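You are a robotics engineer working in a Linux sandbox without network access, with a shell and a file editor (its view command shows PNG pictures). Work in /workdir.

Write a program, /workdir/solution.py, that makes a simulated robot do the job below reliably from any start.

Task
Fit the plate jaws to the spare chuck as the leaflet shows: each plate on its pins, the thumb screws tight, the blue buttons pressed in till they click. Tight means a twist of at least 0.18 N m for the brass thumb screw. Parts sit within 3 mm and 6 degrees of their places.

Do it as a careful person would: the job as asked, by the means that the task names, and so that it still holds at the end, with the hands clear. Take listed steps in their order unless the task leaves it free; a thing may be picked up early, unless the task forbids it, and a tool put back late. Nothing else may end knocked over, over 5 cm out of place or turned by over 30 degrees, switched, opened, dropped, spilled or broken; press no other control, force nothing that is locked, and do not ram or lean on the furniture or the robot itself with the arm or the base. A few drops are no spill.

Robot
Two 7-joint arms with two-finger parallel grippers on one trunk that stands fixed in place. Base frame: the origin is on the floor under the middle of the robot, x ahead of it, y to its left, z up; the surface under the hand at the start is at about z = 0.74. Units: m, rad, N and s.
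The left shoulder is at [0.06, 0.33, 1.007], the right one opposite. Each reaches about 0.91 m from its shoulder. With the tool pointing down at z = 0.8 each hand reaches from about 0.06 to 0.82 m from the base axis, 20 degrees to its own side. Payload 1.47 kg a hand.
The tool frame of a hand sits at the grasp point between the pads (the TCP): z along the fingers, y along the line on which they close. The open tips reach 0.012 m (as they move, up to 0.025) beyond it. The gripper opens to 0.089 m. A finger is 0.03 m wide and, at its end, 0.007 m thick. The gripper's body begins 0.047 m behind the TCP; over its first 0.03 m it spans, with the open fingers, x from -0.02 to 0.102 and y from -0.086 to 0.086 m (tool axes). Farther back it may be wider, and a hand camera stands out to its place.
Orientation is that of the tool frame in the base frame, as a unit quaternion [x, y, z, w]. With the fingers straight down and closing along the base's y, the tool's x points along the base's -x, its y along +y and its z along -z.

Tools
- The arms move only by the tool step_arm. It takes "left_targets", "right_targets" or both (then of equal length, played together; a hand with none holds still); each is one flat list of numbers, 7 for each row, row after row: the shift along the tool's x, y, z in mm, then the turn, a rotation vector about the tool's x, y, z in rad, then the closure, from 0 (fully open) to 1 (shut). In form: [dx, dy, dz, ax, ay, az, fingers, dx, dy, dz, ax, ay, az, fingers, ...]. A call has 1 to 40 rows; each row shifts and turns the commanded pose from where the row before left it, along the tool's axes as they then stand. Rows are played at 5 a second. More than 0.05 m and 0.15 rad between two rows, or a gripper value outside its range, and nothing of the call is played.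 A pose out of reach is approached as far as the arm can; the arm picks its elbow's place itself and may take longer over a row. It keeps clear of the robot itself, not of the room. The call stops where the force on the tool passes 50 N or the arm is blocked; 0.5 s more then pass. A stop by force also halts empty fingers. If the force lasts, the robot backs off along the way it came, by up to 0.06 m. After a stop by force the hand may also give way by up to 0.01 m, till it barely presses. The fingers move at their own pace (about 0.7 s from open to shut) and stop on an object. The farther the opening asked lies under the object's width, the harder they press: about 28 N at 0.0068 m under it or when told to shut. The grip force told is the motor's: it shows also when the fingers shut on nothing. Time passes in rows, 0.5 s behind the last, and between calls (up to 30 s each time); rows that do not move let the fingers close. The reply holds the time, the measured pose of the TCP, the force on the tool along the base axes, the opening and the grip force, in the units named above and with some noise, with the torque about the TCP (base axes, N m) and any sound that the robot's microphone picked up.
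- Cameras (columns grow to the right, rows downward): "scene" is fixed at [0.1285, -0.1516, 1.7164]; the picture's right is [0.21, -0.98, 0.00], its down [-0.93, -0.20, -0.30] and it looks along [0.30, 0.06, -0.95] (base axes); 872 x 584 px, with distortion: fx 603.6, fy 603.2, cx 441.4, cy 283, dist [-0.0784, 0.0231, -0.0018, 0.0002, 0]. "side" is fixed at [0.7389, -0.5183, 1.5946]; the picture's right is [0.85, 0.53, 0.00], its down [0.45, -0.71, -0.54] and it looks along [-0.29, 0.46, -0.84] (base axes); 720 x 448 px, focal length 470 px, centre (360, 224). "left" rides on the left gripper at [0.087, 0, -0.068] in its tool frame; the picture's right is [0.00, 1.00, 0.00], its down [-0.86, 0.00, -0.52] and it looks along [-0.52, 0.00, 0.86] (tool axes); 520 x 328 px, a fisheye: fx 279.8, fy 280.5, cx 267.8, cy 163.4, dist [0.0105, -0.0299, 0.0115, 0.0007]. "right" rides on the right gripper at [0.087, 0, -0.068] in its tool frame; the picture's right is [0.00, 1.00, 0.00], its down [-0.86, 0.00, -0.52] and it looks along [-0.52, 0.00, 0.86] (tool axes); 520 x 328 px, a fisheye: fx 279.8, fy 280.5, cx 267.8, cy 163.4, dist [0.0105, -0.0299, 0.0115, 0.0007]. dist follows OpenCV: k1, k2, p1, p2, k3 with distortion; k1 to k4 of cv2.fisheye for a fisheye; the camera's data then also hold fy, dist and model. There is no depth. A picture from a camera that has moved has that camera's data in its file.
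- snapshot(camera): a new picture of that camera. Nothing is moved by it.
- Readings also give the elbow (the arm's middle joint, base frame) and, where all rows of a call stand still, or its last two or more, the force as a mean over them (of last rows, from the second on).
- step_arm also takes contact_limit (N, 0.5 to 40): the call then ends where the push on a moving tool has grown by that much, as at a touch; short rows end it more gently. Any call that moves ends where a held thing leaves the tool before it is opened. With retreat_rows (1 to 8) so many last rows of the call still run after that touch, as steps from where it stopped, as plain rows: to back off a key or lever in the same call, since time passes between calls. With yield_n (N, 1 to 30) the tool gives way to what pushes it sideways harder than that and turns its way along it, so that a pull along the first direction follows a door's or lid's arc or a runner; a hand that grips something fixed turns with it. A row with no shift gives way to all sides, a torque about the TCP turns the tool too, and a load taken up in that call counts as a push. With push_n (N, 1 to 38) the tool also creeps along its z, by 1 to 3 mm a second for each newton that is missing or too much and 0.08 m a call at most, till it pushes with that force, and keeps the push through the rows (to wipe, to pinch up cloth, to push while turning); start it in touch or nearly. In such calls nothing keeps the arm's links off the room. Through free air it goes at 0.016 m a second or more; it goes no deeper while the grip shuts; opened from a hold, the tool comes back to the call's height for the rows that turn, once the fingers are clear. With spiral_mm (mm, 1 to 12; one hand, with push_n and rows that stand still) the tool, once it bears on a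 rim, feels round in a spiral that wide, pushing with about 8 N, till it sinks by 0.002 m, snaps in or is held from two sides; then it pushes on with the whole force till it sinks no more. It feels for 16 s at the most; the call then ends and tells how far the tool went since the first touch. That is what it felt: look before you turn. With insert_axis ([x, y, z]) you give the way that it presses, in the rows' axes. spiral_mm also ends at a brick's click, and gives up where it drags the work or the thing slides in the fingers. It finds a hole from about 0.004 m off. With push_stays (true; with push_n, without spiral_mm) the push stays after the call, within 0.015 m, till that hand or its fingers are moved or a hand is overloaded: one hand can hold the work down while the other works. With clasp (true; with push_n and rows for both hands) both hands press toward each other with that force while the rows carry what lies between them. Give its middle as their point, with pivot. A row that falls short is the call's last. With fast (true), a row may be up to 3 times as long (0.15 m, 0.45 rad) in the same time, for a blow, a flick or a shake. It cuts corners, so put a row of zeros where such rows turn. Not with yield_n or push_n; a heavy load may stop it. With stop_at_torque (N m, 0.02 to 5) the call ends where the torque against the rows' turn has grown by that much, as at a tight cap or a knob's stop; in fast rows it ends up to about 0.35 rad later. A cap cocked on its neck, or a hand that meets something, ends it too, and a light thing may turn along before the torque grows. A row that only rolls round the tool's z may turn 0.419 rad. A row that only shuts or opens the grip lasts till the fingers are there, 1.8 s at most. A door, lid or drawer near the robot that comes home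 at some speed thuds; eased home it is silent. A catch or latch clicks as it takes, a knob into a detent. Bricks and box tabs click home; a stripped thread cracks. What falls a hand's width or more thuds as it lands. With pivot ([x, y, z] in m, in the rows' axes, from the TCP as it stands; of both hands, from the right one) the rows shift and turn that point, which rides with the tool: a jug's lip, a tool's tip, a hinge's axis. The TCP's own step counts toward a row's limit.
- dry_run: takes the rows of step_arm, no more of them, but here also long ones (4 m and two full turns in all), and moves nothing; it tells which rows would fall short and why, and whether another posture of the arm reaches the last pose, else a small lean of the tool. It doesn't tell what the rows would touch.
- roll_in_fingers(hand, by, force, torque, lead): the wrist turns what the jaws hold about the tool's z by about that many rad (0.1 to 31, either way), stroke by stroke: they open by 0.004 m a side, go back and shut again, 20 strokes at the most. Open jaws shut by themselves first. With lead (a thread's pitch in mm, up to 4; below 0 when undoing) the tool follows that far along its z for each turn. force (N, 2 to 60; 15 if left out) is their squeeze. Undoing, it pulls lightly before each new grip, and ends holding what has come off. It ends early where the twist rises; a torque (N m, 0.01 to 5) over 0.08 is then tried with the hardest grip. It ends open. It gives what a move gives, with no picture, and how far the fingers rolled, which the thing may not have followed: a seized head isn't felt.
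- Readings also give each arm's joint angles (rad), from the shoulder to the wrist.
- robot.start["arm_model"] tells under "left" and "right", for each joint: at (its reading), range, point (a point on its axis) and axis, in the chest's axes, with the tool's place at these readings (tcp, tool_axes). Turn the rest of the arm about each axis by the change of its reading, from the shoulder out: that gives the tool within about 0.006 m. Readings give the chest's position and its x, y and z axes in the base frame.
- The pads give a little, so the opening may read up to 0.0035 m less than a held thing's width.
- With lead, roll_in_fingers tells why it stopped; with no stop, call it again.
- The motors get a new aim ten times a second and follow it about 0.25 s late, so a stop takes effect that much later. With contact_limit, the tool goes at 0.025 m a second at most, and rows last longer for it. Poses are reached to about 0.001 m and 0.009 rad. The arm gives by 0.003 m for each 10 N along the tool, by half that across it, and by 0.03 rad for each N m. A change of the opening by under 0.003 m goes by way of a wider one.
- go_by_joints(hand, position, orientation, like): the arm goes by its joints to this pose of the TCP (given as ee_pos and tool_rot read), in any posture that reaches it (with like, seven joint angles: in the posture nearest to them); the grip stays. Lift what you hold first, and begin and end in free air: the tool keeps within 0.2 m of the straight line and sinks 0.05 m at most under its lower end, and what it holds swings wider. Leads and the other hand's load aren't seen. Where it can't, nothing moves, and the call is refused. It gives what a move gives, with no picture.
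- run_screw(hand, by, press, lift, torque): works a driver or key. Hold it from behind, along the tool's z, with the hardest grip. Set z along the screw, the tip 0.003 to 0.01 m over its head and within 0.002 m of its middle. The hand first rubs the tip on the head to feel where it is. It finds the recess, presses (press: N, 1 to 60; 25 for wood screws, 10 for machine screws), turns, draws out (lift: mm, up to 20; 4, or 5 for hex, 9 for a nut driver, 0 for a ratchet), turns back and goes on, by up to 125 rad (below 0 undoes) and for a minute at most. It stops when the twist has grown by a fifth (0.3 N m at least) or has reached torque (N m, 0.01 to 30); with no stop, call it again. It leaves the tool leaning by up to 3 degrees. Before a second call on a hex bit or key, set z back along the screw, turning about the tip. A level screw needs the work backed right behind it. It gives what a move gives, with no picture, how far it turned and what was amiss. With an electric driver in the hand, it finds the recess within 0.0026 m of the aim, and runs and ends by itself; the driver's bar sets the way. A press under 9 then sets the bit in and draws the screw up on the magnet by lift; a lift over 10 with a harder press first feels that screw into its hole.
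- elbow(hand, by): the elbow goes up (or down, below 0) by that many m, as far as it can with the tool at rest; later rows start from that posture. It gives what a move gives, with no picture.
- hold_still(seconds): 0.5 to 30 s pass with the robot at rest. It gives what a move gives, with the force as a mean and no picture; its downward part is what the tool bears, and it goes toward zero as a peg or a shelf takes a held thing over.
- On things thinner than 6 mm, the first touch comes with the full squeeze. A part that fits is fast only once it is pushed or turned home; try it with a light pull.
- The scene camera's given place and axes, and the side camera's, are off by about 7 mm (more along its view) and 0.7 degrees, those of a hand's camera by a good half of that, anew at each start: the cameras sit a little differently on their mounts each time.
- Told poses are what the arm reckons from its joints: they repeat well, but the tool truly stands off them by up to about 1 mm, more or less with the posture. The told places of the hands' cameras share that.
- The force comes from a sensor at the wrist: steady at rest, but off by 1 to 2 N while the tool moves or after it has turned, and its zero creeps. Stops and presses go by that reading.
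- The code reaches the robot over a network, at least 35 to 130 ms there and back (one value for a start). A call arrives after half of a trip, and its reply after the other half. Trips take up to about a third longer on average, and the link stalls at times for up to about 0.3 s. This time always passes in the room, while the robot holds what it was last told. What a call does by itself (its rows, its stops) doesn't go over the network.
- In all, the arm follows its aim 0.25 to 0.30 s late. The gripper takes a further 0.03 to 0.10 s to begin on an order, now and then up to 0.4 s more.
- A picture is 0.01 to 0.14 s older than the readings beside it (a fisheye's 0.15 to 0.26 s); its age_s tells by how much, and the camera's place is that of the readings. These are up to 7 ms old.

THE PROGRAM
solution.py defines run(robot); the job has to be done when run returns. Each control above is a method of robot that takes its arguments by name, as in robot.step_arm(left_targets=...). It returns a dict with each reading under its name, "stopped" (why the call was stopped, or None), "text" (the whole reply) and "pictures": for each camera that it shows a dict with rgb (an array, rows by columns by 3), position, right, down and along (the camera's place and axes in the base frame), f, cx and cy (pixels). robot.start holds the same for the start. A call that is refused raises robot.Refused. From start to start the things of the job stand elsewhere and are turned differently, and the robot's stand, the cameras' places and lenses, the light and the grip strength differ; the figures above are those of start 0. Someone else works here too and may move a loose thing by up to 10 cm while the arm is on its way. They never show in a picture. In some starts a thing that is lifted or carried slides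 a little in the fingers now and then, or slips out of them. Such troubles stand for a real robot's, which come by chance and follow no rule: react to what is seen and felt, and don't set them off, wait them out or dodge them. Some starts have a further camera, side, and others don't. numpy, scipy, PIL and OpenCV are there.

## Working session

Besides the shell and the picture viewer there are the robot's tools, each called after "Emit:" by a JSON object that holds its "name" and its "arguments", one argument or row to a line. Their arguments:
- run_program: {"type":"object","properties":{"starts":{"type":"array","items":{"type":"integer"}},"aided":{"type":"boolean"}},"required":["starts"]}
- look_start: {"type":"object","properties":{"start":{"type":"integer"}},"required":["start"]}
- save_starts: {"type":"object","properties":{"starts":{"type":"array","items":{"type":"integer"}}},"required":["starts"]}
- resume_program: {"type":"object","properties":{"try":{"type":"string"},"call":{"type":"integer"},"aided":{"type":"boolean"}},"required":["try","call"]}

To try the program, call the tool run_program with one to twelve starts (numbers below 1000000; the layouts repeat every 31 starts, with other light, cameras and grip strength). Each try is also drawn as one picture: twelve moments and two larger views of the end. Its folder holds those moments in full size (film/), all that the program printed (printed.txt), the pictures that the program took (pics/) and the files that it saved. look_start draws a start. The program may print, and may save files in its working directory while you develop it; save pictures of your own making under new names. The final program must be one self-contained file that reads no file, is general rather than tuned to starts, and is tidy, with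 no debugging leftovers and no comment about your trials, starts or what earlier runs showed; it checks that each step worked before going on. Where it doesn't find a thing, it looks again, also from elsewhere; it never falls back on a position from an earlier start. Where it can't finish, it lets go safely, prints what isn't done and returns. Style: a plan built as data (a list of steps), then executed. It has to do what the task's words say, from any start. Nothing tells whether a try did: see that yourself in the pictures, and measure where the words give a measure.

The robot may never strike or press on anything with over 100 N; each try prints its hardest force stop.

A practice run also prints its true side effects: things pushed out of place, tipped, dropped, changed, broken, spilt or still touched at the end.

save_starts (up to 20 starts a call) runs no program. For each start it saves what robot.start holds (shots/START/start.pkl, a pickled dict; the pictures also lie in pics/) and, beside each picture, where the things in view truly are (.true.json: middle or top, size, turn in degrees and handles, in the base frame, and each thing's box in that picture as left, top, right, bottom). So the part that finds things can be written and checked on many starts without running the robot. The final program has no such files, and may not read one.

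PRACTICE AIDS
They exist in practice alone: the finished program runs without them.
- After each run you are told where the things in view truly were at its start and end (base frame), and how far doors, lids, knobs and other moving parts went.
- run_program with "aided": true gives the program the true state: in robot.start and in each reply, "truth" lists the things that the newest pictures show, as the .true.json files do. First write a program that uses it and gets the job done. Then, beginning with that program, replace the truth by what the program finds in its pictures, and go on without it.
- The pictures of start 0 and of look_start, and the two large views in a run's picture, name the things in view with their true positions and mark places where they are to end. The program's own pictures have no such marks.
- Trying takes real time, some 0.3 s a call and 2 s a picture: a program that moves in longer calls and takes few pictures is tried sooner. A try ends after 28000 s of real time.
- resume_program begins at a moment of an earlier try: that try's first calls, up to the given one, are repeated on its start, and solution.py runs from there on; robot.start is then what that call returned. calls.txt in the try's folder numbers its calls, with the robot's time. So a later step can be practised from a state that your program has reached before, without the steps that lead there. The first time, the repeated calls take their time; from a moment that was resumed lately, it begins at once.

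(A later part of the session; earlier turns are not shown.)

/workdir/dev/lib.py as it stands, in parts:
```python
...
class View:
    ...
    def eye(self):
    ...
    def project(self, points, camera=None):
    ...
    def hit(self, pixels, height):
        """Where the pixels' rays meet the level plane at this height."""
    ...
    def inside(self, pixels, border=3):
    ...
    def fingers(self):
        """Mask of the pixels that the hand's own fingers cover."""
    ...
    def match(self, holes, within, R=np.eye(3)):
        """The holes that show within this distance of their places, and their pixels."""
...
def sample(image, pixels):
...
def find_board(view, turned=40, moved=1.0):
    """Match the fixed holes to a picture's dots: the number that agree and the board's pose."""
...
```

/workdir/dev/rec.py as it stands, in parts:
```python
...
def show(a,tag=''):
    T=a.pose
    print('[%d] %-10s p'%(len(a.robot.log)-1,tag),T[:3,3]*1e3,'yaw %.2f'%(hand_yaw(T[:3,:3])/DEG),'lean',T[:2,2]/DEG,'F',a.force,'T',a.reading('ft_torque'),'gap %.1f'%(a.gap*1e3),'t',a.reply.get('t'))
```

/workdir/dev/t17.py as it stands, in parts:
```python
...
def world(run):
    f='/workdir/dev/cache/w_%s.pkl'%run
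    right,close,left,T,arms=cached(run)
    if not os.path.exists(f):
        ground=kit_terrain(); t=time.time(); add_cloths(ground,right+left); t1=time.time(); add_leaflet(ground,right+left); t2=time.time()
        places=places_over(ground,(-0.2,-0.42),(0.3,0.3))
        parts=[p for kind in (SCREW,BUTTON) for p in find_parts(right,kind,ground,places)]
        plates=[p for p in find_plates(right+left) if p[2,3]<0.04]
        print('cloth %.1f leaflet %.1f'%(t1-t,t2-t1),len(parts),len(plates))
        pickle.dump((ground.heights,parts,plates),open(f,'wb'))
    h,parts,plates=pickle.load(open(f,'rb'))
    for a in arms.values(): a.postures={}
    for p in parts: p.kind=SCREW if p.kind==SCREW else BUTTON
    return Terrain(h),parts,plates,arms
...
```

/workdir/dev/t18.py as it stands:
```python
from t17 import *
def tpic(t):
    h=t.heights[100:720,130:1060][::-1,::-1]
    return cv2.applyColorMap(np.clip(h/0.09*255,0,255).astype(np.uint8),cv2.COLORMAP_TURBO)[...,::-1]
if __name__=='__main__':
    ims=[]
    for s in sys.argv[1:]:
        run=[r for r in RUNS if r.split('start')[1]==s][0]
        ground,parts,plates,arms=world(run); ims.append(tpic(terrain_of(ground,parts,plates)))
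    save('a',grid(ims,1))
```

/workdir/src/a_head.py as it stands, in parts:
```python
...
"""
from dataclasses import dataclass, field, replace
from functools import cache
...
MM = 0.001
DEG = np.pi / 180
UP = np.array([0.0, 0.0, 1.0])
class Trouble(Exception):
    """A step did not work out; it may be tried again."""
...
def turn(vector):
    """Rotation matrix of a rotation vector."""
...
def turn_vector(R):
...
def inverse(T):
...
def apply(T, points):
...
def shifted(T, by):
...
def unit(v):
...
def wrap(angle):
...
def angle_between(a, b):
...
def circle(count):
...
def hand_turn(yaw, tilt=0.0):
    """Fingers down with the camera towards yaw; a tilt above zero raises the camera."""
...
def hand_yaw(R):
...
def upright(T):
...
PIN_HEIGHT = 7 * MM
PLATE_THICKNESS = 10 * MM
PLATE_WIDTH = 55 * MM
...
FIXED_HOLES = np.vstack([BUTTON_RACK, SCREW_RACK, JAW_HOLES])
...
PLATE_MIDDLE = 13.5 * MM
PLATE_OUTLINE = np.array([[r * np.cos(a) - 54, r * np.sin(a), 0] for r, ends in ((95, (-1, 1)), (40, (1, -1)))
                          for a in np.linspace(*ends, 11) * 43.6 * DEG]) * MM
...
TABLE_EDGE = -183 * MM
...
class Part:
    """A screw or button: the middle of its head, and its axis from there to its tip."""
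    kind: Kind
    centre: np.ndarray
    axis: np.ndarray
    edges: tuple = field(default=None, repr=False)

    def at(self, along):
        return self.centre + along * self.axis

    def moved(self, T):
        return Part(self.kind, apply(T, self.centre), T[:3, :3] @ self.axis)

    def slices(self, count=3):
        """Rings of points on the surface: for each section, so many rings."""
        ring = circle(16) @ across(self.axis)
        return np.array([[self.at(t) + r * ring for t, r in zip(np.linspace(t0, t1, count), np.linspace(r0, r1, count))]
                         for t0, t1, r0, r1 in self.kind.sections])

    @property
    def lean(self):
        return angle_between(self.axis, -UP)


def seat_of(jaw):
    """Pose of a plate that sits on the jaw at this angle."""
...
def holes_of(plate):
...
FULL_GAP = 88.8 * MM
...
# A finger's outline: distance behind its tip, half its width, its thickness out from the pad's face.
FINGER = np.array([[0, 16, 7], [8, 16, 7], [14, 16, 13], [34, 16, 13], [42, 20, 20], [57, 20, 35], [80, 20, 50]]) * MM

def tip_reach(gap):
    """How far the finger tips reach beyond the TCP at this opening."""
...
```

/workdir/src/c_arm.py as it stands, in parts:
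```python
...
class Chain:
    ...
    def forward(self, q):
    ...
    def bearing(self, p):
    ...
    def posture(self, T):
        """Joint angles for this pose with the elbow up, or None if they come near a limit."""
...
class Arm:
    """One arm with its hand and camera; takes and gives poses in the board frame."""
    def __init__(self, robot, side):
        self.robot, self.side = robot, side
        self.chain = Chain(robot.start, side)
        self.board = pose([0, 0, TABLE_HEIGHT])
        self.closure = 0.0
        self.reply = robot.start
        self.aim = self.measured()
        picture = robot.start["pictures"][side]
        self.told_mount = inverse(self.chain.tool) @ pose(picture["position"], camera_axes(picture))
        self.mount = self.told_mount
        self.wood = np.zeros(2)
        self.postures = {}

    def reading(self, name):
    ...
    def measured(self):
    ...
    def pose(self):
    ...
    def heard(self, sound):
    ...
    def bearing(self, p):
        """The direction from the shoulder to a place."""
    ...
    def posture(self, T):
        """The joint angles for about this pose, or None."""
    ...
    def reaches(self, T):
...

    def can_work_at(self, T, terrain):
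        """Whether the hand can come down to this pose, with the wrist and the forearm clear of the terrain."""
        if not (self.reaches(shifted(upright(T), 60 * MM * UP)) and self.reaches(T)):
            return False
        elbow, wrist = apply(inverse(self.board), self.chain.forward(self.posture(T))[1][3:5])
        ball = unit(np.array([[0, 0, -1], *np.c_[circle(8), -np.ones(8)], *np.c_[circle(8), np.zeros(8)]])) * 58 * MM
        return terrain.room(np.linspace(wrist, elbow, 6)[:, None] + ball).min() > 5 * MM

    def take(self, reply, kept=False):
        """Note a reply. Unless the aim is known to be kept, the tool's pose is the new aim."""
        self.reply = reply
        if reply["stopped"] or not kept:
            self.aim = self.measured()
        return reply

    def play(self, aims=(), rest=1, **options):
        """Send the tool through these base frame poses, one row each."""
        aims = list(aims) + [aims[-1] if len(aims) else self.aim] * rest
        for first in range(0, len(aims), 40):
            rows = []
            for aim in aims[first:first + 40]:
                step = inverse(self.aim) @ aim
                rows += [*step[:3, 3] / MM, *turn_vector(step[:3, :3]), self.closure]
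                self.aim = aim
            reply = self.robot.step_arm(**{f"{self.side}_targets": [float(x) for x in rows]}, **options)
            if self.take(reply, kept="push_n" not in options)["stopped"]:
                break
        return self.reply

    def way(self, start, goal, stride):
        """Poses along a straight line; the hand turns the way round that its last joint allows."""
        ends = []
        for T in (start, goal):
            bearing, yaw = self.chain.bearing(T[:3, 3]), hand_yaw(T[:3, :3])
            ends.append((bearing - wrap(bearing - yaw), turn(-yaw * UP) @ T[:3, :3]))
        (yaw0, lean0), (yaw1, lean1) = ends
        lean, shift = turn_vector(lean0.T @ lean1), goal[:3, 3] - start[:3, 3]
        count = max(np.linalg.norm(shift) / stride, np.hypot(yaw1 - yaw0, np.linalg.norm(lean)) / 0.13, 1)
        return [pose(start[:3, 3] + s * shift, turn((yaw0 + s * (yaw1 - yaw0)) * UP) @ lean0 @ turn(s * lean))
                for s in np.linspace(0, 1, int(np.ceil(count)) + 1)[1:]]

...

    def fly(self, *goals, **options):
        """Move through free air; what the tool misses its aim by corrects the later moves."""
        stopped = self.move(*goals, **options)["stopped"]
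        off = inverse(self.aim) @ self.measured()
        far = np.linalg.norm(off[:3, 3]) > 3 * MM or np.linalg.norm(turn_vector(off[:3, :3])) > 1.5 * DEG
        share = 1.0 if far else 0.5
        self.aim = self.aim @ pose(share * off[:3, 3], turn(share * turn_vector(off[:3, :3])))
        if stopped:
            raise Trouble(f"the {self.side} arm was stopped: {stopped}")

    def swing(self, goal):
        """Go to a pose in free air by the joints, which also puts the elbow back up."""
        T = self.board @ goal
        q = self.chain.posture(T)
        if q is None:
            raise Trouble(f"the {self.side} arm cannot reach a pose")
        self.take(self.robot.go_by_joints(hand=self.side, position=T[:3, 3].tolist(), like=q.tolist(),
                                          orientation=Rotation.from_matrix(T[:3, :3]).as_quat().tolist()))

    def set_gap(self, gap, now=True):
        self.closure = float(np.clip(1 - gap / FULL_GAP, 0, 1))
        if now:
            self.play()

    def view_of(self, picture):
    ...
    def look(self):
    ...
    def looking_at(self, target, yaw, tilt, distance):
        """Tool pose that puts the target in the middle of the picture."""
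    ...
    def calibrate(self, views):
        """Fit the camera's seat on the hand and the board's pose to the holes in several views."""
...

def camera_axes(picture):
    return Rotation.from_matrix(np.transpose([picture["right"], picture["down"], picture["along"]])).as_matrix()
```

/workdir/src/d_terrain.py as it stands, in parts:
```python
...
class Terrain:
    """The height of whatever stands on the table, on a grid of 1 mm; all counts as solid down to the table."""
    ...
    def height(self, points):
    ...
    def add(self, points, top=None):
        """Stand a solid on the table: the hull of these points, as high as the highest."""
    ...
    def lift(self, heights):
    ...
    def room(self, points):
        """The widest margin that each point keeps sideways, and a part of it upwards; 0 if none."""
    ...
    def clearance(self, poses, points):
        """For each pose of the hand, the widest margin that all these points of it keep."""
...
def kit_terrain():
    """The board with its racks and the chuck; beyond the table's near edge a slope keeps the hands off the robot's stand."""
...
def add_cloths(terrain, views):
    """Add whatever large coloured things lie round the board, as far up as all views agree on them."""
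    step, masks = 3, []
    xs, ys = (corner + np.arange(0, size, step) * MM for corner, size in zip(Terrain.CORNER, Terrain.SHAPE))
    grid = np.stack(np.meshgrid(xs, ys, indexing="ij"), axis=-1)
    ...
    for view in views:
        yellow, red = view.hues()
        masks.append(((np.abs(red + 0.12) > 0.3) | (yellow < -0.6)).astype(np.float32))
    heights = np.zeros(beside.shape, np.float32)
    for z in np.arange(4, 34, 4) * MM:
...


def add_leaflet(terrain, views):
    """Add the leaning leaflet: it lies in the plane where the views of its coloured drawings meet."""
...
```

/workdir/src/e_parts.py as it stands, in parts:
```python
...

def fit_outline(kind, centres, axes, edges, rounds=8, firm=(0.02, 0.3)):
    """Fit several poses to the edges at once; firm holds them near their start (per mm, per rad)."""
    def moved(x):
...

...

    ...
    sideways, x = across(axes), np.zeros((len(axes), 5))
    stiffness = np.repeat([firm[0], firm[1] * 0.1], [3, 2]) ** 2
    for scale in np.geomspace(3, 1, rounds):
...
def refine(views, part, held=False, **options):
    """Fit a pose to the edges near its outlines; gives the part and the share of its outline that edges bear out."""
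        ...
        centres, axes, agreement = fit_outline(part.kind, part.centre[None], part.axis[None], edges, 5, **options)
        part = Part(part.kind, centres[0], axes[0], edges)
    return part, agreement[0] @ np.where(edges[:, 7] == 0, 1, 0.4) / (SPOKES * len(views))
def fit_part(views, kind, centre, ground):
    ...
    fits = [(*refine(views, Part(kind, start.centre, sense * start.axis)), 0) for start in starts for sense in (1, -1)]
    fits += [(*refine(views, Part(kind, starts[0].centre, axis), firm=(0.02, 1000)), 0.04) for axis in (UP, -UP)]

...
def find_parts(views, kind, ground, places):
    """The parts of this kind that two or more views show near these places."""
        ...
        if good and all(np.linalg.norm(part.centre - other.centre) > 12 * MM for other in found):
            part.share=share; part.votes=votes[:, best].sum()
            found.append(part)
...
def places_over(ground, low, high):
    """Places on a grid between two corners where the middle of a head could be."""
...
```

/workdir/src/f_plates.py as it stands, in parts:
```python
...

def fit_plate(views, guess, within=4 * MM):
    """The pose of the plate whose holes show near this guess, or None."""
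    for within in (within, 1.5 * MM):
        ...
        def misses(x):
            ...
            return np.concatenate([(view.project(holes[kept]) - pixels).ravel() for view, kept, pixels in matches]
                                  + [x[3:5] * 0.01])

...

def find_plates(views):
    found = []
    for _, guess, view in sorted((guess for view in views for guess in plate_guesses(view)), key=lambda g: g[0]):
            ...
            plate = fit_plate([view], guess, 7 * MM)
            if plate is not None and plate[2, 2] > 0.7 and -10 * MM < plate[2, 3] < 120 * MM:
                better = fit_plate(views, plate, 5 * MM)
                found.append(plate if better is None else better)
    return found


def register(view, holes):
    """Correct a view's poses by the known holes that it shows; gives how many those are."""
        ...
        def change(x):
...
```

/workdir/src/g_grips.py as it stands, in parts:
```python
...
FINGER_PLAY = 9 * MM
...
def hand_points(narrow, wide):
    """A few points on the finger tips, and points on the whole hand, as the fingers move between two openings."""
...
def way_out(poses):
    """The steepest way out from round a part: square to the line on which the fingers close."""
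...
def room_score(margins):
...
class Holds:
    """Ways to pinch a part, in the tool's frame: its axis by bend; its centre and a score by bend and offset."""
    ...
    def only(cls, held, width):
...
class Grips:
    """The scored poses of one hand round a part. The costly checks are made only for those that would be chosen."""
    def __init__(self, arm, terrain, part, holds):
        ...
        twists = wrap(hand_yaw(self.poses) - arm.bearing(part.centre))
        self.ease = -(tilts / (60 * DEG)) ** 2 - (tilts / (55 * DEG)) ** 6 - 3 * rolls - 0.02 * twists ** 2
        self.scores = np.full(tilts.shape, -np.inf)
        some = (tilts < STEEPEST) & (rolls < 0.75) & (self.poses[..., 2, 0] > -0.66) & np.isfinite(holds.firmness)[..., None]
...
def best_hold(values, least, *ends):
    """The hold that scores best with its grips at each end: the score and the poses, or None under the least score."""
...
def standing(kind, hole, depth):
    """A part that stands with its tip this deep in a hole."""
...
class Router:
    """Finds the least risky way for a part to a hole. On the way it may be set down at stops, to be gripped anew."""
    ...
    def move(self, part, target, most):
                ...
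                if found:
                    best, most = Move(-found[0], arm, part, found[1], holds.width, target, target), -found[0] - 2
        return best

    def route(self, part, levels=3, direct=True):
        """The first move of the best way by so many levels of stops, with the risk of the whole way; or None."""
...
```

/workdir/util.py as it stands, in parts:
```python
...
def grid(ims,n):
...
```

```bash
cd /workdir && df -h /workdir | tail -1; du -sh runs; python - <<'EOF'
p='/workdir/src/d_terrain.py'; s=open(p).read()
old=s[s.index("    heights = np.zeros(beside.shape, np.float32)"):s.index("def add_leaflet")]
new='''    for z in np.arange(4, 41, 6) * MM:
        points, seen, plain = np.c_[grid[beside], np.full(beside.sum(), z)], 0, 0
        for view, mask in zip(views, masks):
            pixels = view.project(points)
            shown = view.inside(pixels) & (sample(view.fingers(), pixels) == 0)
            shown &= np.linalg.norm(points[:, :2] - view.eye[:2], axis=1) < view.eye[2]
            seen, plain = seen + shown, plain + shown * (1 - sample(mask, pixels))
        solid = np.zeros(beside.shape, np.uint8)
        solid[beside] = (seen > 0) & (plain < 0.5 + 0.1 * seen)
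        solid = cv2.erode(solid, cv2.getStructuringElement(cv2.MORPH_ELLIPSE, (9, 9)))
        for outline in cv2.findContours(solid, cv2.RETR_EXTERNAL, cv2.CHAIN_APPROX_SIMPLE)[0]:
            corners = grid[outline[:, 0, 1], outline[:, 0, 0]]
            terrain.add((corners[:, None] + circle(8) * 9 * MM).reshape(-1, 2), max(z, 20 * MM) + 2 * MM)


'''
s=s.replace(old,new)
s=s.replace('"""Add whatever large coloured things lie round the board, as far up as all views agree on them."""','"""Add the cores of large coloured things round the board, as far up as all views agree on them."""')
open(p,'w').write(s)

p='/workdir/src/a_head.py'; s=open(p).read()
s=s.replace("FINGER = np.array([[0, 16, 7], [8, 16, 7], [14, 16, 13], [34, 16, 13],","FINGER = np.array([[0, 15.4, 7], [8, 15.4, 7], [14, 16, 13], [34, 16, 13],")
s=s.replace("    edges: tuple = field(default=None, repr=False)\n","").replace("dataclass, field, replace","dataclass, replace")
open(p,'w').write(s)

p='/workdir/src/e_parts.py'; s=open(p).read()
s=s.replace("part = Part(part.kind, centres[0], axes[0], edges)","part = Part(part.kind, centres[0], axes[0])")
s="\n".join(l for l in s.split("\n") if "DEBUG" not in l and "part.share=" not in l)
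s=s.replace('''def fit_outline(kind, centres, axes, edges, rounds=8, firm=(0.02, 0.3)):
    """Fit several poses to the edges at once; firm holds them near their start (per mm, per rad)."""''','''def fit_outline(kind, centres, axes, edges, rounds=8, firm=(0.02, 0.02, 0.3)):
    """Fit several poses to the edges at once; firm holds them near their start (per mm aside and up, per rad)."""''')
s=s.replace("np.repeat([firm[0], firm[1] * 0.1], [3, 2]) ** 2","np.repeat([firm[0], firm[1], firm[2] * 0.1], [2, 1, 2]) ** 2").replace("firm=(0.02, 1000)","firm=(0.02, 0.02, 1000)")
open(p,'w').write(s.rstrip()+"\n\n\n")

p='/workdir/src/f_plates.py'; s=open(p).read()
s=s.replace('''def fit_plate(views, guess, within=4 * MM):
    """The pose of the plate whose holes show near this guess, or None."""''','''def fit_plate(views, guess, within=4 * MM, firm=0.0):
    """The pose of the plate whose holes show near this guess, or None; firm holds its height and tilt."""''')
s=s.replace("+ [x[3:5] * 0.01])","+ [x[2:5] * (firm + np.array([0, 0.01, 0.01]))])")
s=s.replace('''            if plate is not None and plate[2, 2] > 0.7 and -10 * MM < plate[2, 3] < 120 * MM:
                better = fit_plate(views, plate, 5 * MM)
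                found.append(plate if better is None else better)
''','''            if plate is not None and plate[2, 2] > 0.7 and -10 * MM < plate[2, 3] < 120 * MM:
                better = fit_plate(views, plate, 5 * MM)
                plate = plate if better is None else better
                if np.quantile(apply(plate, PLATE_OUTLINE)[:, 2] - ground.height(apply(plate, PLATE_OUTLINE)), 0.15) > 3 * MM:
                    found.append(plate)
''').replace("def find_plates(views):\n","def find_plates(views, ground):\n")
open(p,'w').write(s.rstrip()+"\n\n\n")

p='/workdir/src/c_arm.py'; s=open(p).read()
old=s[s.index("    def can_work_at"):s.index("    def take(")]
new='''    def eased(self, T):
        """The pose through which the hand comes to this one: a steep hand travels upright."""
        return upright(T) if -T[2, 2] < np.cos(35 * DEG) and self.reaches(upright(T)) else T

    def can_work_at(self, T, terrain):
        """Whether the hand can come down to this pose, with the wrist and the forearm clear of the terrain."""
        twist = wrap(hand_yaw(T) - self.bearing(T[:3, 3]))
        if abs(twist) > 2.7 or not (self.reaches(T) and self.reaches(shifted(T, 70 * MM * UP))):
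            return False
        elbow, wrist = apply(inverse(self.board), self.chain.forward(self.posture(T))[1][3:5])
        ball = unit(np.array([[0, 0, -1], *np.c_[circle(8), -np.ones(8)], *np.c_[circle(8), np.zeros(8)]])) * 58 * MM
        return terrain.room(np.linspace(wrist, elbow, 6)[:, None] + ball).min() > 5 * MM

    def distrust(self, poses):
        """For each pose, how many poses like it have failed."""
        return sum((np.linalg.norm(poses[..., :3, 3] - T[:3, 3], axis=-1) < 25 * MM)
                   & (np.sum(poses[..., :3, :3] * T[:3, :3], axis=(-1, -2)) > 1 + 2 * np.cos(18 * DEG)) for T in self.failed)

'''
s=s.replace(old,new)
s=s.replace("        self.postures = {}\n","        self.postures, self.failed = {}, []\n")
old=s[s.index("    def play("):s.index("    def way(")]
new='''    def play(self, steps=(), rest=1, **options):
        """Send one row for each step: a base frame pose for the tool, or a closure for the fingers."""
        steps = list(steps) + [None] * rest
        for first in range(0, len(steps), 40):
            rows = []
            for step in steps[first:first + 40]:
                aim = step if np.ndim(step) else self.aim
                self.closure = step if np.isscalar(step) else self.closure
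                change, self.aim = inverse(self.aim) @ aim, aim
                rows += [*change[:3, 3] / MM, *turn_vector(change[:3, :3]), self.closure]
            reply = self.robot.step_arm(**{f"{self.side}_targets": [float(x) for x in rows]}, **options)
            if self.take(reply, kept="push_n" not in options)["stopped"]:
                break
        return self.reply

'''
s=s.replace(old,new)
old=s[s.index("    def fly("):s.index("    def swing(")]
new='''    def fly(self, *goals, **options):
        """Move through free air; what the tool misses its aim by corrects the later moves."""
        for _ in range(2):
            stopped = self.move(*goals, **options)["stopped"]
            if stopped:
                raise Trouble(f"the {self.side} arm was stopped: {stopped}")
            off, goals = inverse(self.aim) @ self.measured(), goals[-1:]
            miss = max(np.linalg.norm(off[:3, 3]) / MM, np.linalg.norm(turn_vector(off[:3, :3])) / (0.6 * DEG))
            share = 1.0 if miss > 1.4 else 0.5
            self.aim = self.aim @ pose(share * off[:3, 3], turn(share * turn_vector(off[:3, :3])))
            if miss < 5:
                return
        self.failed.append(goals[0])
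        raise Trouble(f"the {self.side} arm falls short of a pose")

    def feel(self, goal, force):
        """Move slowly until the tool is there or meets this force; gives how far it still is from there."""
        self.move(goal, stride=5 * MM, contact_limit=force)
        return np.linalg.norm(self.pose[:3, 3] - goal[:3, 3])

'''
s=s.replace(old,new)
s=s.replace('''        self.closure = float(np.clip(1 - gap / FULL_GAP, 0, 1))
        if now:''','''        self.closure = closure_for(gap)
        if now:''')
s=s.replace('''def camera_axes(picture):''','''def closure_for(gap):
    return float(np.clip(1 - gap / FULL_GAP, 0, 1))


def camera_axes(picture):''')
open(p,'w').write(s)

p='/workdir/src/g_grips.py'; s=open(p).read()
s=s.replace("- 3 * rolls - 0.02 * twists ** 2","- 3 * rolls - 0.02 * twists ** 2\n        self.ease -= 4 * arm.distrust(self.poses)")
s=s.replace("-found[0] - 2\n","-found[0] - 2.5\n")
open(p,'w').write(s.rstrip()+"\n\n\n")
EOF
cat > src/h_bench.py <<'EOF'
# ---------------------------------------------------------------- the bench

PARKING = {"right": pose([0.30, -0.50, 1.03], hand_turn(90 * DEG)), "left": pose([0.30, 0.50, 1.03], hand_turn(-90 * DEG))}
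NO_LOAD = np.zeros((0, 3))

# Sights as x and y of what is looked at, the hand's yaw and tilt, and the camera's distance; in mm and degrees.
SURVEYS = {"right": ((20, -230, 90, 25, 270), (-70, -200, 90, 10, 230), (110, -200, 90, 10, 230), (20, -20, 90, 25, 280),
                     (90, -110, 0, 20, 270), (-60, -110, 0, 20, 270), (100, -10, -90, 10, 260), (-70, -10, -90, 10, 260),
                     (20, -220, -90, 25, 270)),
           "left": ((10, 200, -90, 25, 280), (0, -40, -90, 20, 250), (0, 0, 0, 15, 280), (0, -70, 90, 0, 260),
                    (0, -30, 90, 10, 210), (10, 160, 90, 20, 280))}
OUTSKIRTS = {"right": ((-70, -360, 90, 20, 280), (150, -340, 90, 20, 280), (170, -180, 0, 35, 290), (-150, -150, 0, 15, 260),
                       (150, -340, -90, 20, 280), (-70, -360, -90, 20, 280)),
             "left": ((-80, 130, 90, 10, 260), (130, 130, 90, 10, 260), (170, 30, 0, 35, 290), (-150, 60, 0, 15, 260),
                      (130, 290, -90, 15, 280), (-80, 290, -90, 15, 280))}


class Bench:
    """What is known of the things on the table, and the looking and travelling over it."""

    def __init__(self, robot):
        self.robot = robot
        self.arms = self.right, self.left = Arm(robot, "right"), Arm(robot, "left")
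        self.working = self.right
        self.ground = kit_terrain()
        self.parts, self.plates = [], []
        self.fitted, self.seated = [], []

    def terrain(self, without=(), seated=None):
        terrain, seated = Terrain(self.ground.heights), self.seated if seated is None else seated
        terrain.holes = np.vstack([FIXED_HOLES, *(holes_of(seat)[[0, 3, 4]] for seat in seated)])
        for thing in self.plates + seated + self.parts + self.fitted:
            if not any(thing is other for other in without):
                (terrain.add_part if isinstance(thing, Part) else terrain.add_plate)(thing)
        return terrain

    def forget(self, thing):
        self.parts, self.plates = ([other for other in things if other is not thing] for things in (self.parts, self.plates))

    def loose(self, kind):
        return [part for part in self.parts if part.kind is kind]

    def missing(self):
        return (len(self.plates + self.seated) < 4
                or any(sum(part.kind is kind for part in self.parts + self.fitted) < kind.count for kind in (SCREW, BUTTON)))

    def park(self, arm):
        self.travel(arm, inverse(arm.board) @ PARKING[arm.side])

    def travel(self, arm, goal, load=NO_LOAD):
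        """Go up, over and down to a pose, at the lowest level where the hand and its load clear everything."""
        if arm is not self.working:
            self.park(self.working)
            self.working = arm
        terrain, start = self.terrain(), arm.pose
        terrain.lift(50 * MM)
        gaps = sorted(round(gap, 3) for gap in (arm.gap, arm.gap if len(load) else (1 - arm.closure) * FULL_GAP))
        body = np.vstack([hand_points(*gaps)[1], load])
        for level in np.arange(min(start[2, 3], goal[2, 3]), 0.42, 12 * MM):
            first, last = (shifted(T, max(level - T[2, 3], 0) * UP) for T in (start, goal))
            corners = [first, arm.eased(first), arm.eased(last), last]
            poses = [T for a, b in zip(corners, corners[1:]) for T in arm.way(arm.board @ a, arm.board @ b, 9 * MM)]
            if terrain.clearance(shifted(inverse(arm.board) @ poses, -10 * MM * UP), body).min() > 5 * MM:
                return arm.fly(*corners, goal, stride=(30 if len(load) else 42) * MM)
        raise Trouble(f"the {arm.side} hand has no free way")

    def look_over(self, arm, sights):
        views, terrain = [], self.terrain()
        arm.set_gap(FULL_GAP, now=False)
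        for x, y, yaw, tilt, distance in sights:
            T = arm.looking_at(np.array([x, y, 25]) * MM, yaw * DEG, tilt * DEG, distance * MM)
            lowered = shifted(T, -15 * MM * UP)[None]
            if arm.reaches(T) and terrain.clearance(lowered, hand_points(FULL_GAP, FULL_GAP)[1])[0] > 5 * MM:
                self.travel(arm, T)
                views.append(arm.look())
        return views

    def find_the_board(self):
        """Find the board roughly, in the first picture or else from places over the table."""
        arm = self.right
        view = arm.view_of(self.robot.start["pictures"]["right"])
        self.left.swing(inverse(self.left.board) @ PARKING["left"])
        for x, y in ((0.45, -0.3), (0.45, -0.15), (0.33, -0.3), (0.55, -0.3), (0.45, -0.45), (0.45, 0.0), (None, None)):
            score, found = find_board(view)
            if score >= 7:
                self.left.board = self.right.board = arm.board @ found
                return
            if x is not None:
                arm.fly(inverse(arm.board) @ pose([x, y, 1.03], hand_turn(0, 25 * DEG)))
                view = arm.look()
        raise Trouble("the board is not to be seen")

    def survey(self):
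        """Calibrate both hands' cameras on the board's holes, and find all things."""
        views = []
        for arm in self.arms:
            arm.board = self.right.board
            own = self.look_over(arm, SURVEYS[arm.side])
            arm.calibrate(own)
            views += own
        add_cloths(self.ground, views)
        add_leaflet(self.ground, views)
        self.take_stock(views)
        self.search(views=views)

    def take_stock(self, views):
        """Note the loose things that these views show; what was known elsewhere is kept."""
        for plate in find_plates(views, self.ground):
            if all(np.linalg.norm(plate[:3, 3] - seat[:3, 3]) > 10 * MM for seat in self.seated):
                if plate[2, 2] > np.cos(3 * DEG):
                    plate = pose(plate[:3, 3], turn(np.arctan2(plate[1, 0], plate[0, 0]) * UP))
                self.plates = [plate] + [old for old in self.plates if np.linalg.norm(old[:3, 3] - plate[:3, 3]) > 30 * MM]
        ground = self.terrain(without=self.parts + self.fitted)
        places = places_over(ground, (TABLE_EDGE - 15 * MM, -0.48), (0.32, 0.42))
        for part in (part for kind in (SCREW, BUTTON) for part in find_parts(views, kind, ground, places)):
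            if all(np.linalg.norm(part.centre - other.centre) > 10 * MM for other in self.fitted):
                part.axis = next((axis for axis in (UP, -UP) if angle_between(part.axis, axis) < 4 * DEG), part.axis)
                self.parts = [part] + [old for old in self.parts if np.linalg.norm(old.centre - part.centre) > 14 * MM]

    def search(self, near=None, views=()):
        """Look for missing things: first round a place, then all over the board, then farther out."""
        rounds = [(arm, sights[arm.side]) for sights in (SURVEYS, OUTSKIRTS)[bool(views):] for arm in self.arms]
        if near is not None:
            arms = self.arms if self.working is self.right else self.arms[::-1]
            x, y = np.clip(near[:2] / MM, (-150, -340), (170, 280))
            rounds[:0] = [(arms[0], [(x, y, yaw, 12, 240) for yaw in (90, 0, -90)]),
                          (arms[0], [(x, y, yaw, 30, 290) for yaw in (-120, -45, 45, 120)])]
        views = list(views)
        for arm, sights in rounds:
            if not self.missing():
                break
            holes = self.terrain().holes
            for view in self.look_over(arm, sights):
                register(view, holes)
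                views.append(view)
            if len(views) > 1:
                self.take_stock(views[-15:])

    def confirm(self, arm, part, within=3 * MM):
        """The part as this hand's camera now shows it, if it is still about where it was; else None."""
        view = arm.look()
        seen, share = refine([view], part, firm=(0.1, 5, 8))
        still = np.linalg.norm(seen.centre - part.centre) < within and angle_between(seen.axis, part.axis) < 12 * DEG
        return seen if still and share > 0.3 else None


EOF
cat > src/i_skills.py <<'EOF'
# ---------------------------------------------------------------- the work

HOVER = 50 * MM
PLATE_GRIPS = [pose([PLATE_MIDDLE, 0, 13.4 * MM], hand_turn(side * 90 * DEG)) for side in (1, -1)]
PLATE_OPENING = 73 * MM
PECKS = np.vstack([np.zeros((2, 2)), circle(6) * 1.0 * MM, circle(6)[:, ::-1] * 1.9 * MM])
STROKE, SCREW_PITCH, TIGHT = 5.0, 1 * MM, 0.2
SCREW_DEPTHS = {"set in": 10.5 * MM, "home": 17 * MM}


class Fitter(Bench):
    """The steps of the job. Each checks its own result and raises Trouble if that is not right."""

    def __init__(self, robot):
        super().__init__(robot)
        self.taken = None
        self.judged = []

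    # ---- taking and letting go

    def take(self, arm, thing, grip, width, load):
        """Close in on a thing from over it, grip it and lift it."""
        self.forget(thing)
        if arm.feel(grip, 5) > 3.5 * MM:
            arm.failed.append(grip)
            raise Trouble("the hand met something on its way down")
        arm.set_gap(0)
        if not width - 4.5 * MM < arm.gap < width + 3 * MM:
            arm.failed.append(grip)
            raise Trouble(f"the fingers closed to {arm.gap / MM:.0f} mm, not {width / MM:.0f} mm")
        self.taken = arm.pose, load
        if arm.feel(shifted(arm.pose, 20 * MM * UP), 10) > 5 * MM:
            self.taken = None
            arm.failed.append(grip)
            raise Trouble("the thing did not come up")

    def check_hold(self, arm, width):
        if arm.gap < width - 5 * MM:
            raise Trouble("the thing has slipped out of the fingers")

    def release(self, arm, gap):
        self.taken = None
        arm.set_gap(gap)
        arm.fly(shifted(arm.pose, HOVER * way_out(arm.pose)), stride=15 * MM)

    def let_go(self):
        """Set down what the hand still holds where it was taken, open the fingers and rise."""
        arm = self.working
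        arm.play()
        if self.taken and arm.gap > 2 * MM:
            (grip, load), self.taken = self.taken, None
            if arm.feel(shifted(arm.pose, 20 * MM * UP), 10) < 5 * MM:
                self.travel(arm, shifted(grip, 20 * MM * UP), load)
                arm.feel(grip, 4)
        self.release(arm, arm.gap + FINGER_PLAY)

    def recover(self):
        self.let_go()
        self.search(self.working.pose[:3, 3])

    # ---- screws and buttons

    def carry(self, move):
        """Take a part and bring it to the move's target, where it is still held."""
        arm, part = move.arm, move.part
        arm.set_gap(move.width + FINGER_PLAY, now=False)
        self.travel(arm, shifted(move.grip, HOVER * way_out(move.grip)))
        seen = self.confirm(arm, part)
        if seen is None:
            self.forget(part)
            raise Trouble(f"the {part.kind.name} is no longer as it was")
        grip = shifted(move.grip, seen.centre - part.centre)
        held = part.moved(inverse(move.grip))
        self.take(arm, part, grip, move.width, held.slices().reshape(-1, 3))
        held.centre += (inverse(self.taken[0]) @ grip)[:3, 3] * [1, 0, 1]
        found = best_hold(np.zeros((1, 1)), -Router.MOST, Grips(arm, self.terrain(), move.target, Holds.only(held, move.width)))
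        if found is None:
            raise Trouble(f"the {part.kind.name} cannot be put down as it is held")
        self.travel(arm, shifted(found[1], 28 * MM * UP), self.taken[1])
        self.check_hold(arm, move.width)
        if move.target.lean > 45 * DEG:
            arm.feel(shifted(found[1], -MM * UP), 3)
        else:
            self.insert(arm, held, move.target)
        self.check_hold(arm, move.width)

    def in_hand(self, view, held):
        """How the part lies in the fingers, as the hand's camera shows it."""
        seen, share = refine([view], held.moved(view.tool), held=True, firm=(0.5, 0.5, 5))
        seen = seen.moved(inverse(view.tool))
        return Part(held.kind, seen.centre, unit(seen.axis * [1, 0, 1])) if share > 0.25 else held

    def insert(self, arm, held, target):
        """Set the held part's tip into the hole under it."""
        kind, holes = target.kind, self.terrain().holes
        near = holes[np.linalg.norm(holes[:, :2] - target.centre[:2], axis=1) < 2 * MM]
        hole = near[near[:, 2].argmax()]
        depth = hole[2] - target.at(kind.tip)[2]

        def sunk():
            return hole[2] - apply(arm.pose, held.at(kind.tip))[2]

        for attempt in range(4):
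            view = arm.look()
            held = self.in_hand(view, held)
            kept, pixels = view.match(hole[None], 3 * MM)
            mouth = view.hit(pixels[0], hole[2]) if len(kept) else hole[:3]
            axis = arm.pose[:3, :3] @ held.axis
            R = turn(unit(np.cross(axis, -UP)) * angle_between(axis, -UP)) @ arm.pose[:3, :3]
            touching = pose(mouth + np.r_[PECKS[2 * attempt], 0] - R @ held.at(kind.tip), R)
            arm.fly(shifted(touching, 6 * MM * UP), stride=12 * MM)
            arm.feel(shifted(touching, -depth * UP), 3)
            if sunk() < 0.5 * depth and not arm.heard("snap"):
                arm.play(rest=2, push_n=8, spiral_mm=3.5, insert_axis=held.axis.tolist())
            if sunk() > 0.5 * depth or arm.heard("snap") or arm.gap < 2 * MM:
                return
            if arm.feel(shifted(touching, 20 * MM * UP), 6) > 5 * MM:
                return
        raise Trouble(f"the {kind.name} does not find its hole")

    def set_aside(self, move):
        """Make a move that ends at a stop on the part's way."""
        self.carry(move)
        self.release(move.arm, move.width + FINGER_PLAY)
        rest = move.rest
        if rest.lean < 45 * DEG:
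            rest = Part(rest.kind, rest.at(0.4 * (rest.kind.tip - rest.kind.shoulder)), rest.axis)
            seen = self.confirm(move.arm, rest)
            self.parts[:0] = [rest] if seen else []
        self.search(rest.centre)

    def make_ready(self, goals):
        """Stand in the racks all parts that could not be taken straight to a hole once the plates are on."""
        seats = [seat_of(jaw * 90 * DEG) for jaw in range(4)]
        self.parts.sort(key=lambda part: -round(part.lean))
        for _ in range(40):
            part = next((part for part in self.parts if part not in self.judged), None)
            if part is None:
                return
            goal, move = goals[part.kind], None
            if not Router(self.arms, self.terrain(self.parts + self.plates, seats), goal).move(part, goal, Router.EASY):
                move = Router(self.arms, self.terrain([part]), goal).route(part, direct=False)
            if move is None or np.linalg.norm(move.rest.centre - part.centre) < 10 * MM:
                self.judged.append(part)
            else:
                self.set_aside(move)

    def choose(self, goal):
        """The next move that brings a part nearer to this hole, or else frees one."""
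        if not self.loose(goal.kind):
            self.search()
        parts = sorted(self.loose(goal.kind), key=lambda part: np.linalg.norm(part.centre - goal.centre))
        if not parts:
            raise Trouble(f"no {goal.kind.name} is to be seen")
        routers = []
        for part in parts:
            routers.append(Router(self.arms, self.terrain([part]), goal))
            move = routers[-1].move(part, goal, Router.EASY)
            if move:
                return move
        moves = [move for router, part in zip(routers, parts) if (move := router.route(part))]
        if moves:
            return min(moves, key=lambda move: move.risk)
        for other in self.parts:
            if any(0 < np.linalg.norm(other.centre - part.centre) < 70 * MM for part in parts):
                move = Router(self.arms, self.terrain([other]), replace(goal, kind=other.kind)).route(other, direct=False)
                if move:
                    return move
        self.forget(parts[0])
        raise Trouble(f"no {goal.kind.name} can be gripped where it lies")

    def bring(self, goal):
        """Bring a part into its hole; gives the arm, which still holds it."""
        for _ in range(8):
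            move = self.choose(goal)
            if move.target is goal:
                self.carry(move)
                return move.arm
            self.set_aside(move)
        raise Trouble(f"the {goal.kind.name} gets no nearer to its hole")

    def press_button(self, hole):
        goal = standing(BUTTON, hole, BUTTON.tip - BUTTON.shoulder)
        arm = self.bring(goal)
        for push in (12, 20):
            if not arm.heard("snap"):
                arm.play(rest=2, push_n=push, spiral_mm=1, insert_axis=(-arm.pose[2, :3]).tolist())
        if not arm.heard("snap") and arm.feel(shifted(arm.pose, 6 * MM * UP), 3) < 3 * MM:
            raise Trouble("the button did not click")
        self.release(arm, 2 * BUTTON.radius + FINGER_PLAY)
        if not self.confirm(arm, goal):
            raise Trouble("the button does not show in its place")
        self.fitted.append(goal)

    def fit_screw(self, hole):
        goal, home = (standing(SCREW, hole, depth) for depth in SCREW_DEPTHS.values())
        there = [part for part in self.loose(SCREW) if np.linalg.norm((part.centre - hole[:3])[:2]) < 4 * MM]
        if not there:
            self.release(self.bring(goal), 2 * SCREW.radius + FINGER_PLAY)
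        screw = there[0] if there else goal
        self.parts[:0] = [] if there else [screw]
        self.tighten(screw, home)
        self.fitted.append(home)

    def tighten(self, screw, home):
        """Turn a screw that stands in its hole, stroke by stroke, until the fingers slip round it."""
        opening = 2 * SCREW.radius + FINGER_PLAY
        place = home.at(4.5 * MM - tip_reach(2 * SCREW.radius))
        arms = self.arms if self.working is self.right else self.arms[::-1]
        starts = ((arm, pose(place, hand_turn(arm.bearing(place) + STROKE / 2))) for arm in arms)
        arm, start = next(((arm, T) for arm, T in starts if arm.reaches(shifted(T, HOVER * UP))), (None, None))
        if arm is None:
            raise Trouble("no hand reaches the screw")
        arm.set_gap(opening, now=False)
        self.travel(arm, shifted(start, HOVER * UP))
        seen = self.confirm(arm, screw, 4 * MM)
        self.forget(screw)
        if seen is None:
            raise Trouble("the screw does not stand in its hole")
        start = shifted(start, 0.5 * (seen.centre - home.centre) * [1, 1, 0])
        if arm.feel(start, 5) > 3 * MM:
            raise Trouble("the hand met something on its way to the screw")
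        forth = [arm.aim @ pose(share * STROKE / (2 * np.pi) * 1.2 * SCREW_PITCH * UP, turn(share * STROKE * UP))
                 for share in np.linspace(0, 1, 13)]
        twists, back = [arm.reading("ft_torque")[2]], []
        for _ in range(14):
            if arm.play([*back, 1.0, *forth[1:]], rest=2)["stopped"]:
                raise Trouble(f"the turning was stopped: {arm.reply['stopped']}")
            self.check_hold(arm, 2 * SCREW.radius)
            back = [closure_for(opening), *forth[-2::-1], None]
            twists.append(arm.reading("ft_torque")[2])
            if twists[-1] - np.median(twists[:5]) > 0.6 * TIGHT and self.twist_held(arm) - np.mean(twists[:5]) > TIGHT:
                self.release(arm, opening)
                if not self.confirm(arm, home):
                    raise Trouble("the screw is tight but does not show in its place")
                return
        raise Trouble("the screw does not get tight")

    @staticmethod
    def twist_held(arm):
        """The mean twist on the wrist while the shut fingers creep on round the screw."""
        twists = []
        for _ in range(5):
            arm.play([arm.aim @ pose(R=turn(0.02 * UP))], rest=0)
            twists.append(arm.reading("ft_torque")[2])
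        return np.mean(twists)

    # ---- plates

    def choose_plate(self, seat):
        """The arm, the plate and the grip on it with the most room, both where it lies and on its seat."""
        if not self.plates:
            self.search()
        body, choices = hand_points(PLATE_WIDTH, PLATE_OPENING)[1], []
        for plate in self.plates:
            terrain = self.terrain([plate])
            for (cost, arm), grip in product(((0, self.left), (2, self.right)), PLATE_GRIPS):
                ends = np.array([plate @ grip, shifted(seat @ grip, 3 * MM * UP)])
                if all(arm.can_work_at(T, terrain) for T in ends):
                    score = room_score(terrain.clearance(shifted(ends, MM * UP), body)).sum() - 4 * arm.distrust(ends[0])
                    twists = wrap(hand_yaw(ends) - [arm.bearing(T[:3, 3]) for T in ends])
                    choices.append((score - cost - 0.05 * np.ptp(twists) - np.linalg.norm(plate[:2, 3]), arm, plate, grip))
        if not choices or max(choice[0] for choice in choices) == -np.inf:
            raise Trouble("no plate can be gripped")
        return max(choices, key=lambda choice: choice[0])[1:]

    def fit_jaw_plate(self, seat):
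        arm, plate, grip = self.choose_plate(seat)
        arm.set_gap(PLATE_OPENING, now=False)
        self.travel(arm, shifted(plate @ grip, HOVER * UP))
        seen = fit_plate([arm.look()], plate, 5 * MM, firm=1)
        if seen is None:
            self.forget(plate)
            raise Trouble("the plate is no longer where it was")
        held = inverse(grip)
        load = apply(held, np.vstack([PLATE_OUTLINE, PLATE_OUTLINE - PLATE_THICKNESS * UP]))
        self.take(arm, plate, seen @ grip, PLATE_WIDTH, load)
        self.travel(arm, shifted(seat @ grip, 28 * MM * UP), load)
        seated = self.set_on_pins(arm, held, seat)
        # The plate's weight lies over the jaw's end, so it is left leaning inwards on its pins.
        inwards = shifted(seated, -2.5 * MM * seat[:3, 0])
        arm.move(shifted(inwards, 1.5 * MM * UP), rest=1)
        arm.move(shifted(inwards, -1.5 * MM * UP), rest=1)
        arm.set_gap(PLATE_WIDTH + 4 * MM)
        self.release(arm, PLATE_WIDTH + 13 * MM)
        if not self.sits_well(arm.look(), seat):
            raise Trouble("the plate does not sit level on its pins")
        self.seated.append(seat)

    def set_on_pins(self, arm, held, seat):
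        """Line the held plate up by sight and lower it, until it goes down over its pins; gives the tool's pose there."""
        holes = self.terrain().holes
        for attempt, peck in enumerate(np.vstack([PECKS[:1], PECKS])):
            self.check_hold(arm, PLATE_WIDTH)
            view = arm.look()
            register(view, holes)
            seen = next((seen for within in (4 * MM, 9 * MM)
                         if (seen := fit_plate([view], view.tool @ held, within)) is not None), None)
            if seen is None:
                raise Trouble("the plate has shifted too far in the fingers")
            held = inverse(view.tool) @ seen
            seated = shifted(seat, np.r_[peck, 0]) @ inverse(seen) @ arm.pose
            arm.fly(shifted(seated, 13 * MM * UP), stride=10 * MM)
            if attempt:
                arm.feel(shifted(seated, -5 * MM * UP), 12)
                if arm.pose[2, 3] - seated[2, 3] < 0.5 * PIN_HEIGHT:
                    return pose([*arm.pose[:2, 3], seated[2, 3]], arm.pose[:3, :3])
                arm.fly(shifted(seated, 13 * MM * UP), stride=10 * MM)
        raise Trouble("the plate does not go onto its pins")

    def sits_well(self, view, seat):
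        register(view, self.terrain().holes)
        seen = fit_plate([view], seat)
        return (seen is not None and np.linalg.norm(seen[:3, 3] - seat[:3, 3]) < 2.5 * MM
                and np.linalg.norm(turn_vector(seat[:3, :3].T @ seen[:3, :3])) < 3.5 * DEG)

    def withdraw(self):
        self.working.set_gap(FULL_GAP, now=False)
        self.park(self.working)


EOF
cat > src/j_plan.py <<'EOF'
# ---------------------------------------------------------------- the plan

JAWS = {"left": 90 * DEG, "right": -90 * DEG, "far": 0.0, "near": 180 * DEG}
TRIES = 8


@dataclass
class Step:
    name: str
    action: callable
    arguments: tuple = ()


def make_plan(fitter):
    """The leaflet's steps in its order, after the looking and the laying ready."""
    seats = {name: seat_of(jaw) for name, jaw in JAWS.items()}
    holes = {name: holes_of(seat) for name, seat in seats.items()}
    samples = {SCREW: standing(SCREW, holes["right"][0], SCREW_DEPTHS["set in"]),
               BUTTON: standing(BUTTON, holes["right"][3], BUTTON.tip - BUTTON.shoulder)}
    return [
        Step("find the board", fitter.find_the_board),
        Step("find the plates, screws and buttons", fitter.survey),
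        Step("stand awkward screws and buttons in the racks", fitter.make_ready, (samples,)),
        *(Step(f"set a plate on the pins of the {name} jaw", fitter.fit_jaw_plate, (seats[name],)) for name in JAWS),
        *(Step(f"tighten a thumb screw in the {name} plate", fitter.fit_screw, (holes[name][0],)) for name in JAWS),
        *(Step(f"press button {number} into the {name} plate", fitter.press_button, (holes[name][2 + number],))
          for name in ("far", "right", "left", "near") for number in (1, 2)),
        Step("take the hands clear", fitter.withdraw),
    ]


def carry_out(step, fitter):
    """Try a step until it has worked; after each trouble, let go and look again."""
    for attempt in range(TRIES):
        try:
            if attempt:
                fitter.recover()
            step.action(*step.arguments)
            return True
        except (Trouble, fitter.robot.Refused) as trouble:
            print(f"{step.name}: {trouble}")
    return False


def run(robot):
    fitter = Fitter(robot)
    plan = make_plan(fitter)
    for index, step in enumerate(plan):
        if not carry_out(step, fitter):
            for action in (fitter.let_go, fitter.withdraw):
                with suppress(Trouble, robot.Refused):
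                    action()
            print("Not done:", *(step.name for step in plan[index:-1]), sep="\n  ")
            return
        print("Done:", step.name)
EOF
sed -i 's/^from dataclasses import/from contextlib import suppress\nfrom dataclasses import/' src/a_head.py; sed -i 's/find_plates(right+left)/find_plates(right+left,ground)/; s/a.postures={}/a.postures={}; a.failed=[]/' dev/t17.py; rm dev/cache/w_*; ./build.sh; python dev/t17.py 175 38 275 293 0 | cut -c1-200;  python dev/t18.py 0 275
```

```text
/dev/vda        252G  2.8G   79G   4% /
708M	runs
cloth 1.0 leaflet 0.2 12 4
023_start0 12
   PARK thumb [147. -93.  26.] lean 64 h -108 | right w12 risk 23.3 bend -180 x 0 d -7.7 yaw -18 tilt 13 roll -25 -> [-110. -161.   39.] lean 90 h 0 4.2s
            then left w26 risk 11.2 bend 40 x -4 d 2.0 yaw 0 tilt 49 roll 0 -> [  60. -220.   52.] lean 0 0.0s
   PARK thumb [  48. -305.    6.] lean 179 h -99 | right w6 risk 21.1 bend -170 x -9 d -13.7 yaw 81 tilt -9 roll 0 -> [  89. -235.   49.] lean 115 h 90 1.8s
            then right w26 risk 11.1 bend 40 x -4 d 2.0 yaw 90 tilt 49 roll 0 -> [  60. -220.   52.] lean 0 0.0s
   PARK thumb [-94.  15.  40.] lean 0 h -90 | right w26 risk 7.8 bend 0 x 8 d 5.5 yaw 14 tilt 0 roll 0 -> [  60. -220.   52.] lean 0 0.2s
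   PARK butto [-162.  -87.    9.] lean 85 h 3 | right w20 risk 19.3 bend 90 x 4 d 3.5 yaw 3 tilt -4 roll 0 -> [  89. -232.   45.] lean 90 h 90 2.4s
            then right w20 risk 15.1 bend 40 x -4 d -3.5 yaw 90 tilt 49 roll 0 -> [-100. -187.   37.] lean 0 0.0s
   PARK butto [ -89. -303.    9.] lean 179 h 57 | right w5 risk 26.1 bend -170 x -10 d -12.3 yaw 87 tilt -10 roll 0 -> [ -73. -252.   38.] lean 115 h 90 2.0s
            then right w20 risk 15.1 bend 40 x -4 d -3.5 yaw 90 tilt 49 roll 0 -> [-100. -239.   37.] lean 0 0.0s
   PARK butto [-163.  -10.    9.] lean 84 h 0 | right w20 risk 18.8 bend 90 x 4 d 3.5 yaw 0 tilt -5 roll 0 -> [  89. -232.   45.] lean 90 h 90 0.9s
            then right w20 risk 15.1 bend 40 x -4 d -3.5 yaw 90 tilt 49 roll 0 -> [-100. -187.   37.] lean 0 0.0s
   PARK butto [-162. -236.    9.] lean 84 h -1 | right w20 risk 18.8 bend 90 x 4 d 3.5 yaw -1 tilt -5 roll 0 -> [  89. -232.   45.] lean 90 h 90 0.9s
            then right w20 risk 15.1 bend 40 x -4 d -3.5 yaw 90 tilt 49 roll 0 -> [-100. -187.   37.] lean 0 0.0s
cloth 1.1 leaflet 0.2 12 4
024_start175 12
   PARK thumb [128. -69.  26.] lean 66 h -4 | right w26 risk 8.8 bend 40 x 0 d 5.5 yaw -4 tilt 26 roll 0 -> [  60. -220.   52.] lean 0 0.2s
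   PARK butto [ 152. -147.   29.] lean 0 h -77 | right w20 risk 15.2 bend 20 x 12 d -3.5 yaw -1 tilt -19 roll 0 -> [ -48. -239.   37.] lean 0 0.4s
   PARK butto [   5. -298.    9.] lean 83 h 88 | right w20 risk 24.2 bend 90 x -0 d 5.5 yaw 88 tilt -6 roll 0 -> [  89. -232.   45.] lean 90 h 90 1.1s
            then right w20 risk 15.1 bend 40 x -4 d -3.5 yaw 90 tilt 49 roll 0 -> [ -48. -239.   37.] lean 0 0.0s
   PARK butto [-162.   10.    9.] lean 85 h 0 | right w20 risk 18.8 bend 90 x 4 d 3.5 yaw 0 tilt -4 roll 0 -> [  89. -232.   45.] lean 90 h 90 0.7s
            then right w20 risk 15.1 bend 40 x -4 d -3.5 yaw 90 tilt 49 roll 0 -> [ -48. -239.   37.] lean 0 0.0s
cloth 1.0 leaflet 0.1 12 4
024_start275 12
   PARK thumb [ 105. -336.    7.] lean 179 h -81 | right w26 risk 19.7 bend -170 x -4 d 0.5 yaw -6 tilt -10 roll 0 -> [  89. -235.   49.] lean 115 h 90 2.9s
            then right w26 risk 11.2 bend 40 x -4 d 2.0 yaw 90 tilt 49 roll 0 -> [  60. -150.   52.] lean 0 0.0s
   PARK butto [ -8. -94.  29.] lean 0 h 47 | right w20 risk 9.3 bend -10 x -4 d 5.5 yaw 92 tilt 10 roll 0 -> [ -48. -239.   37.] lean 0 0.2s
   PARK butto [-122. -303.    8.] lean 83 h 91 | right w20 risk 21.7 bend 90 x -0 d 3.5 yaw 91 tilt -6 roll 0 -> [  89. -232.   45.] lean 90 h 90 1.3s
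            then right w20 risk 15.1 bend 40 x -4 d -3.5 yaw 90 tilt 49 roll 0 -> [ -48. -239.   37.] lean 0 0.0s
cloth 1.0 leaflet 0.1 12 4
024_start293 12
   PARK butto [-168. -119.    9.] lean 85 h 21 | right w20 risk 18.8 bend 90 x 4 d 3.5 yaw 21 tilt -4 roll 0 -> [  89. -232.   45.] lean 90 h 90 0.9s
            then right w20 risk 15.2 bend 40 x -4 d -3.5 yaw 90 tilt 49 roll 0 -> [ 118. -220.   46.] lean 0 0.0s
   PARK butto [-97.   9.  29.] lean 0 h -61 | right w20 risk 8.7 bend 0 x 8 d 5.5 yaw 13 tilt 0 roll 0 -> [ 118. -220.   46.] lean 0 0.2s
cloth 1.0 leaflet 0.1 12 4
024_start38 12
   PARK thumb [134. -79.  26.] lean 68 h 1 | left w26 risk 15.1 bend 40 x -8 d -1.5 yaw -4 tilt 26 roll -13 -> [  60. -150.   52.] lean 0 0.8s
        butto [108. -59.  29.] lean 0 h -25 | right w20 risk 8.3 bend 20 x 8 d -3.5 yaw -25 tilt -19 roll 0 -> [-36. -75.  91.] lean 0 0.4s
   PARK butto [ -35. -304.    8.] lean 82 h 93 | NONE!!!! 2.2s
```

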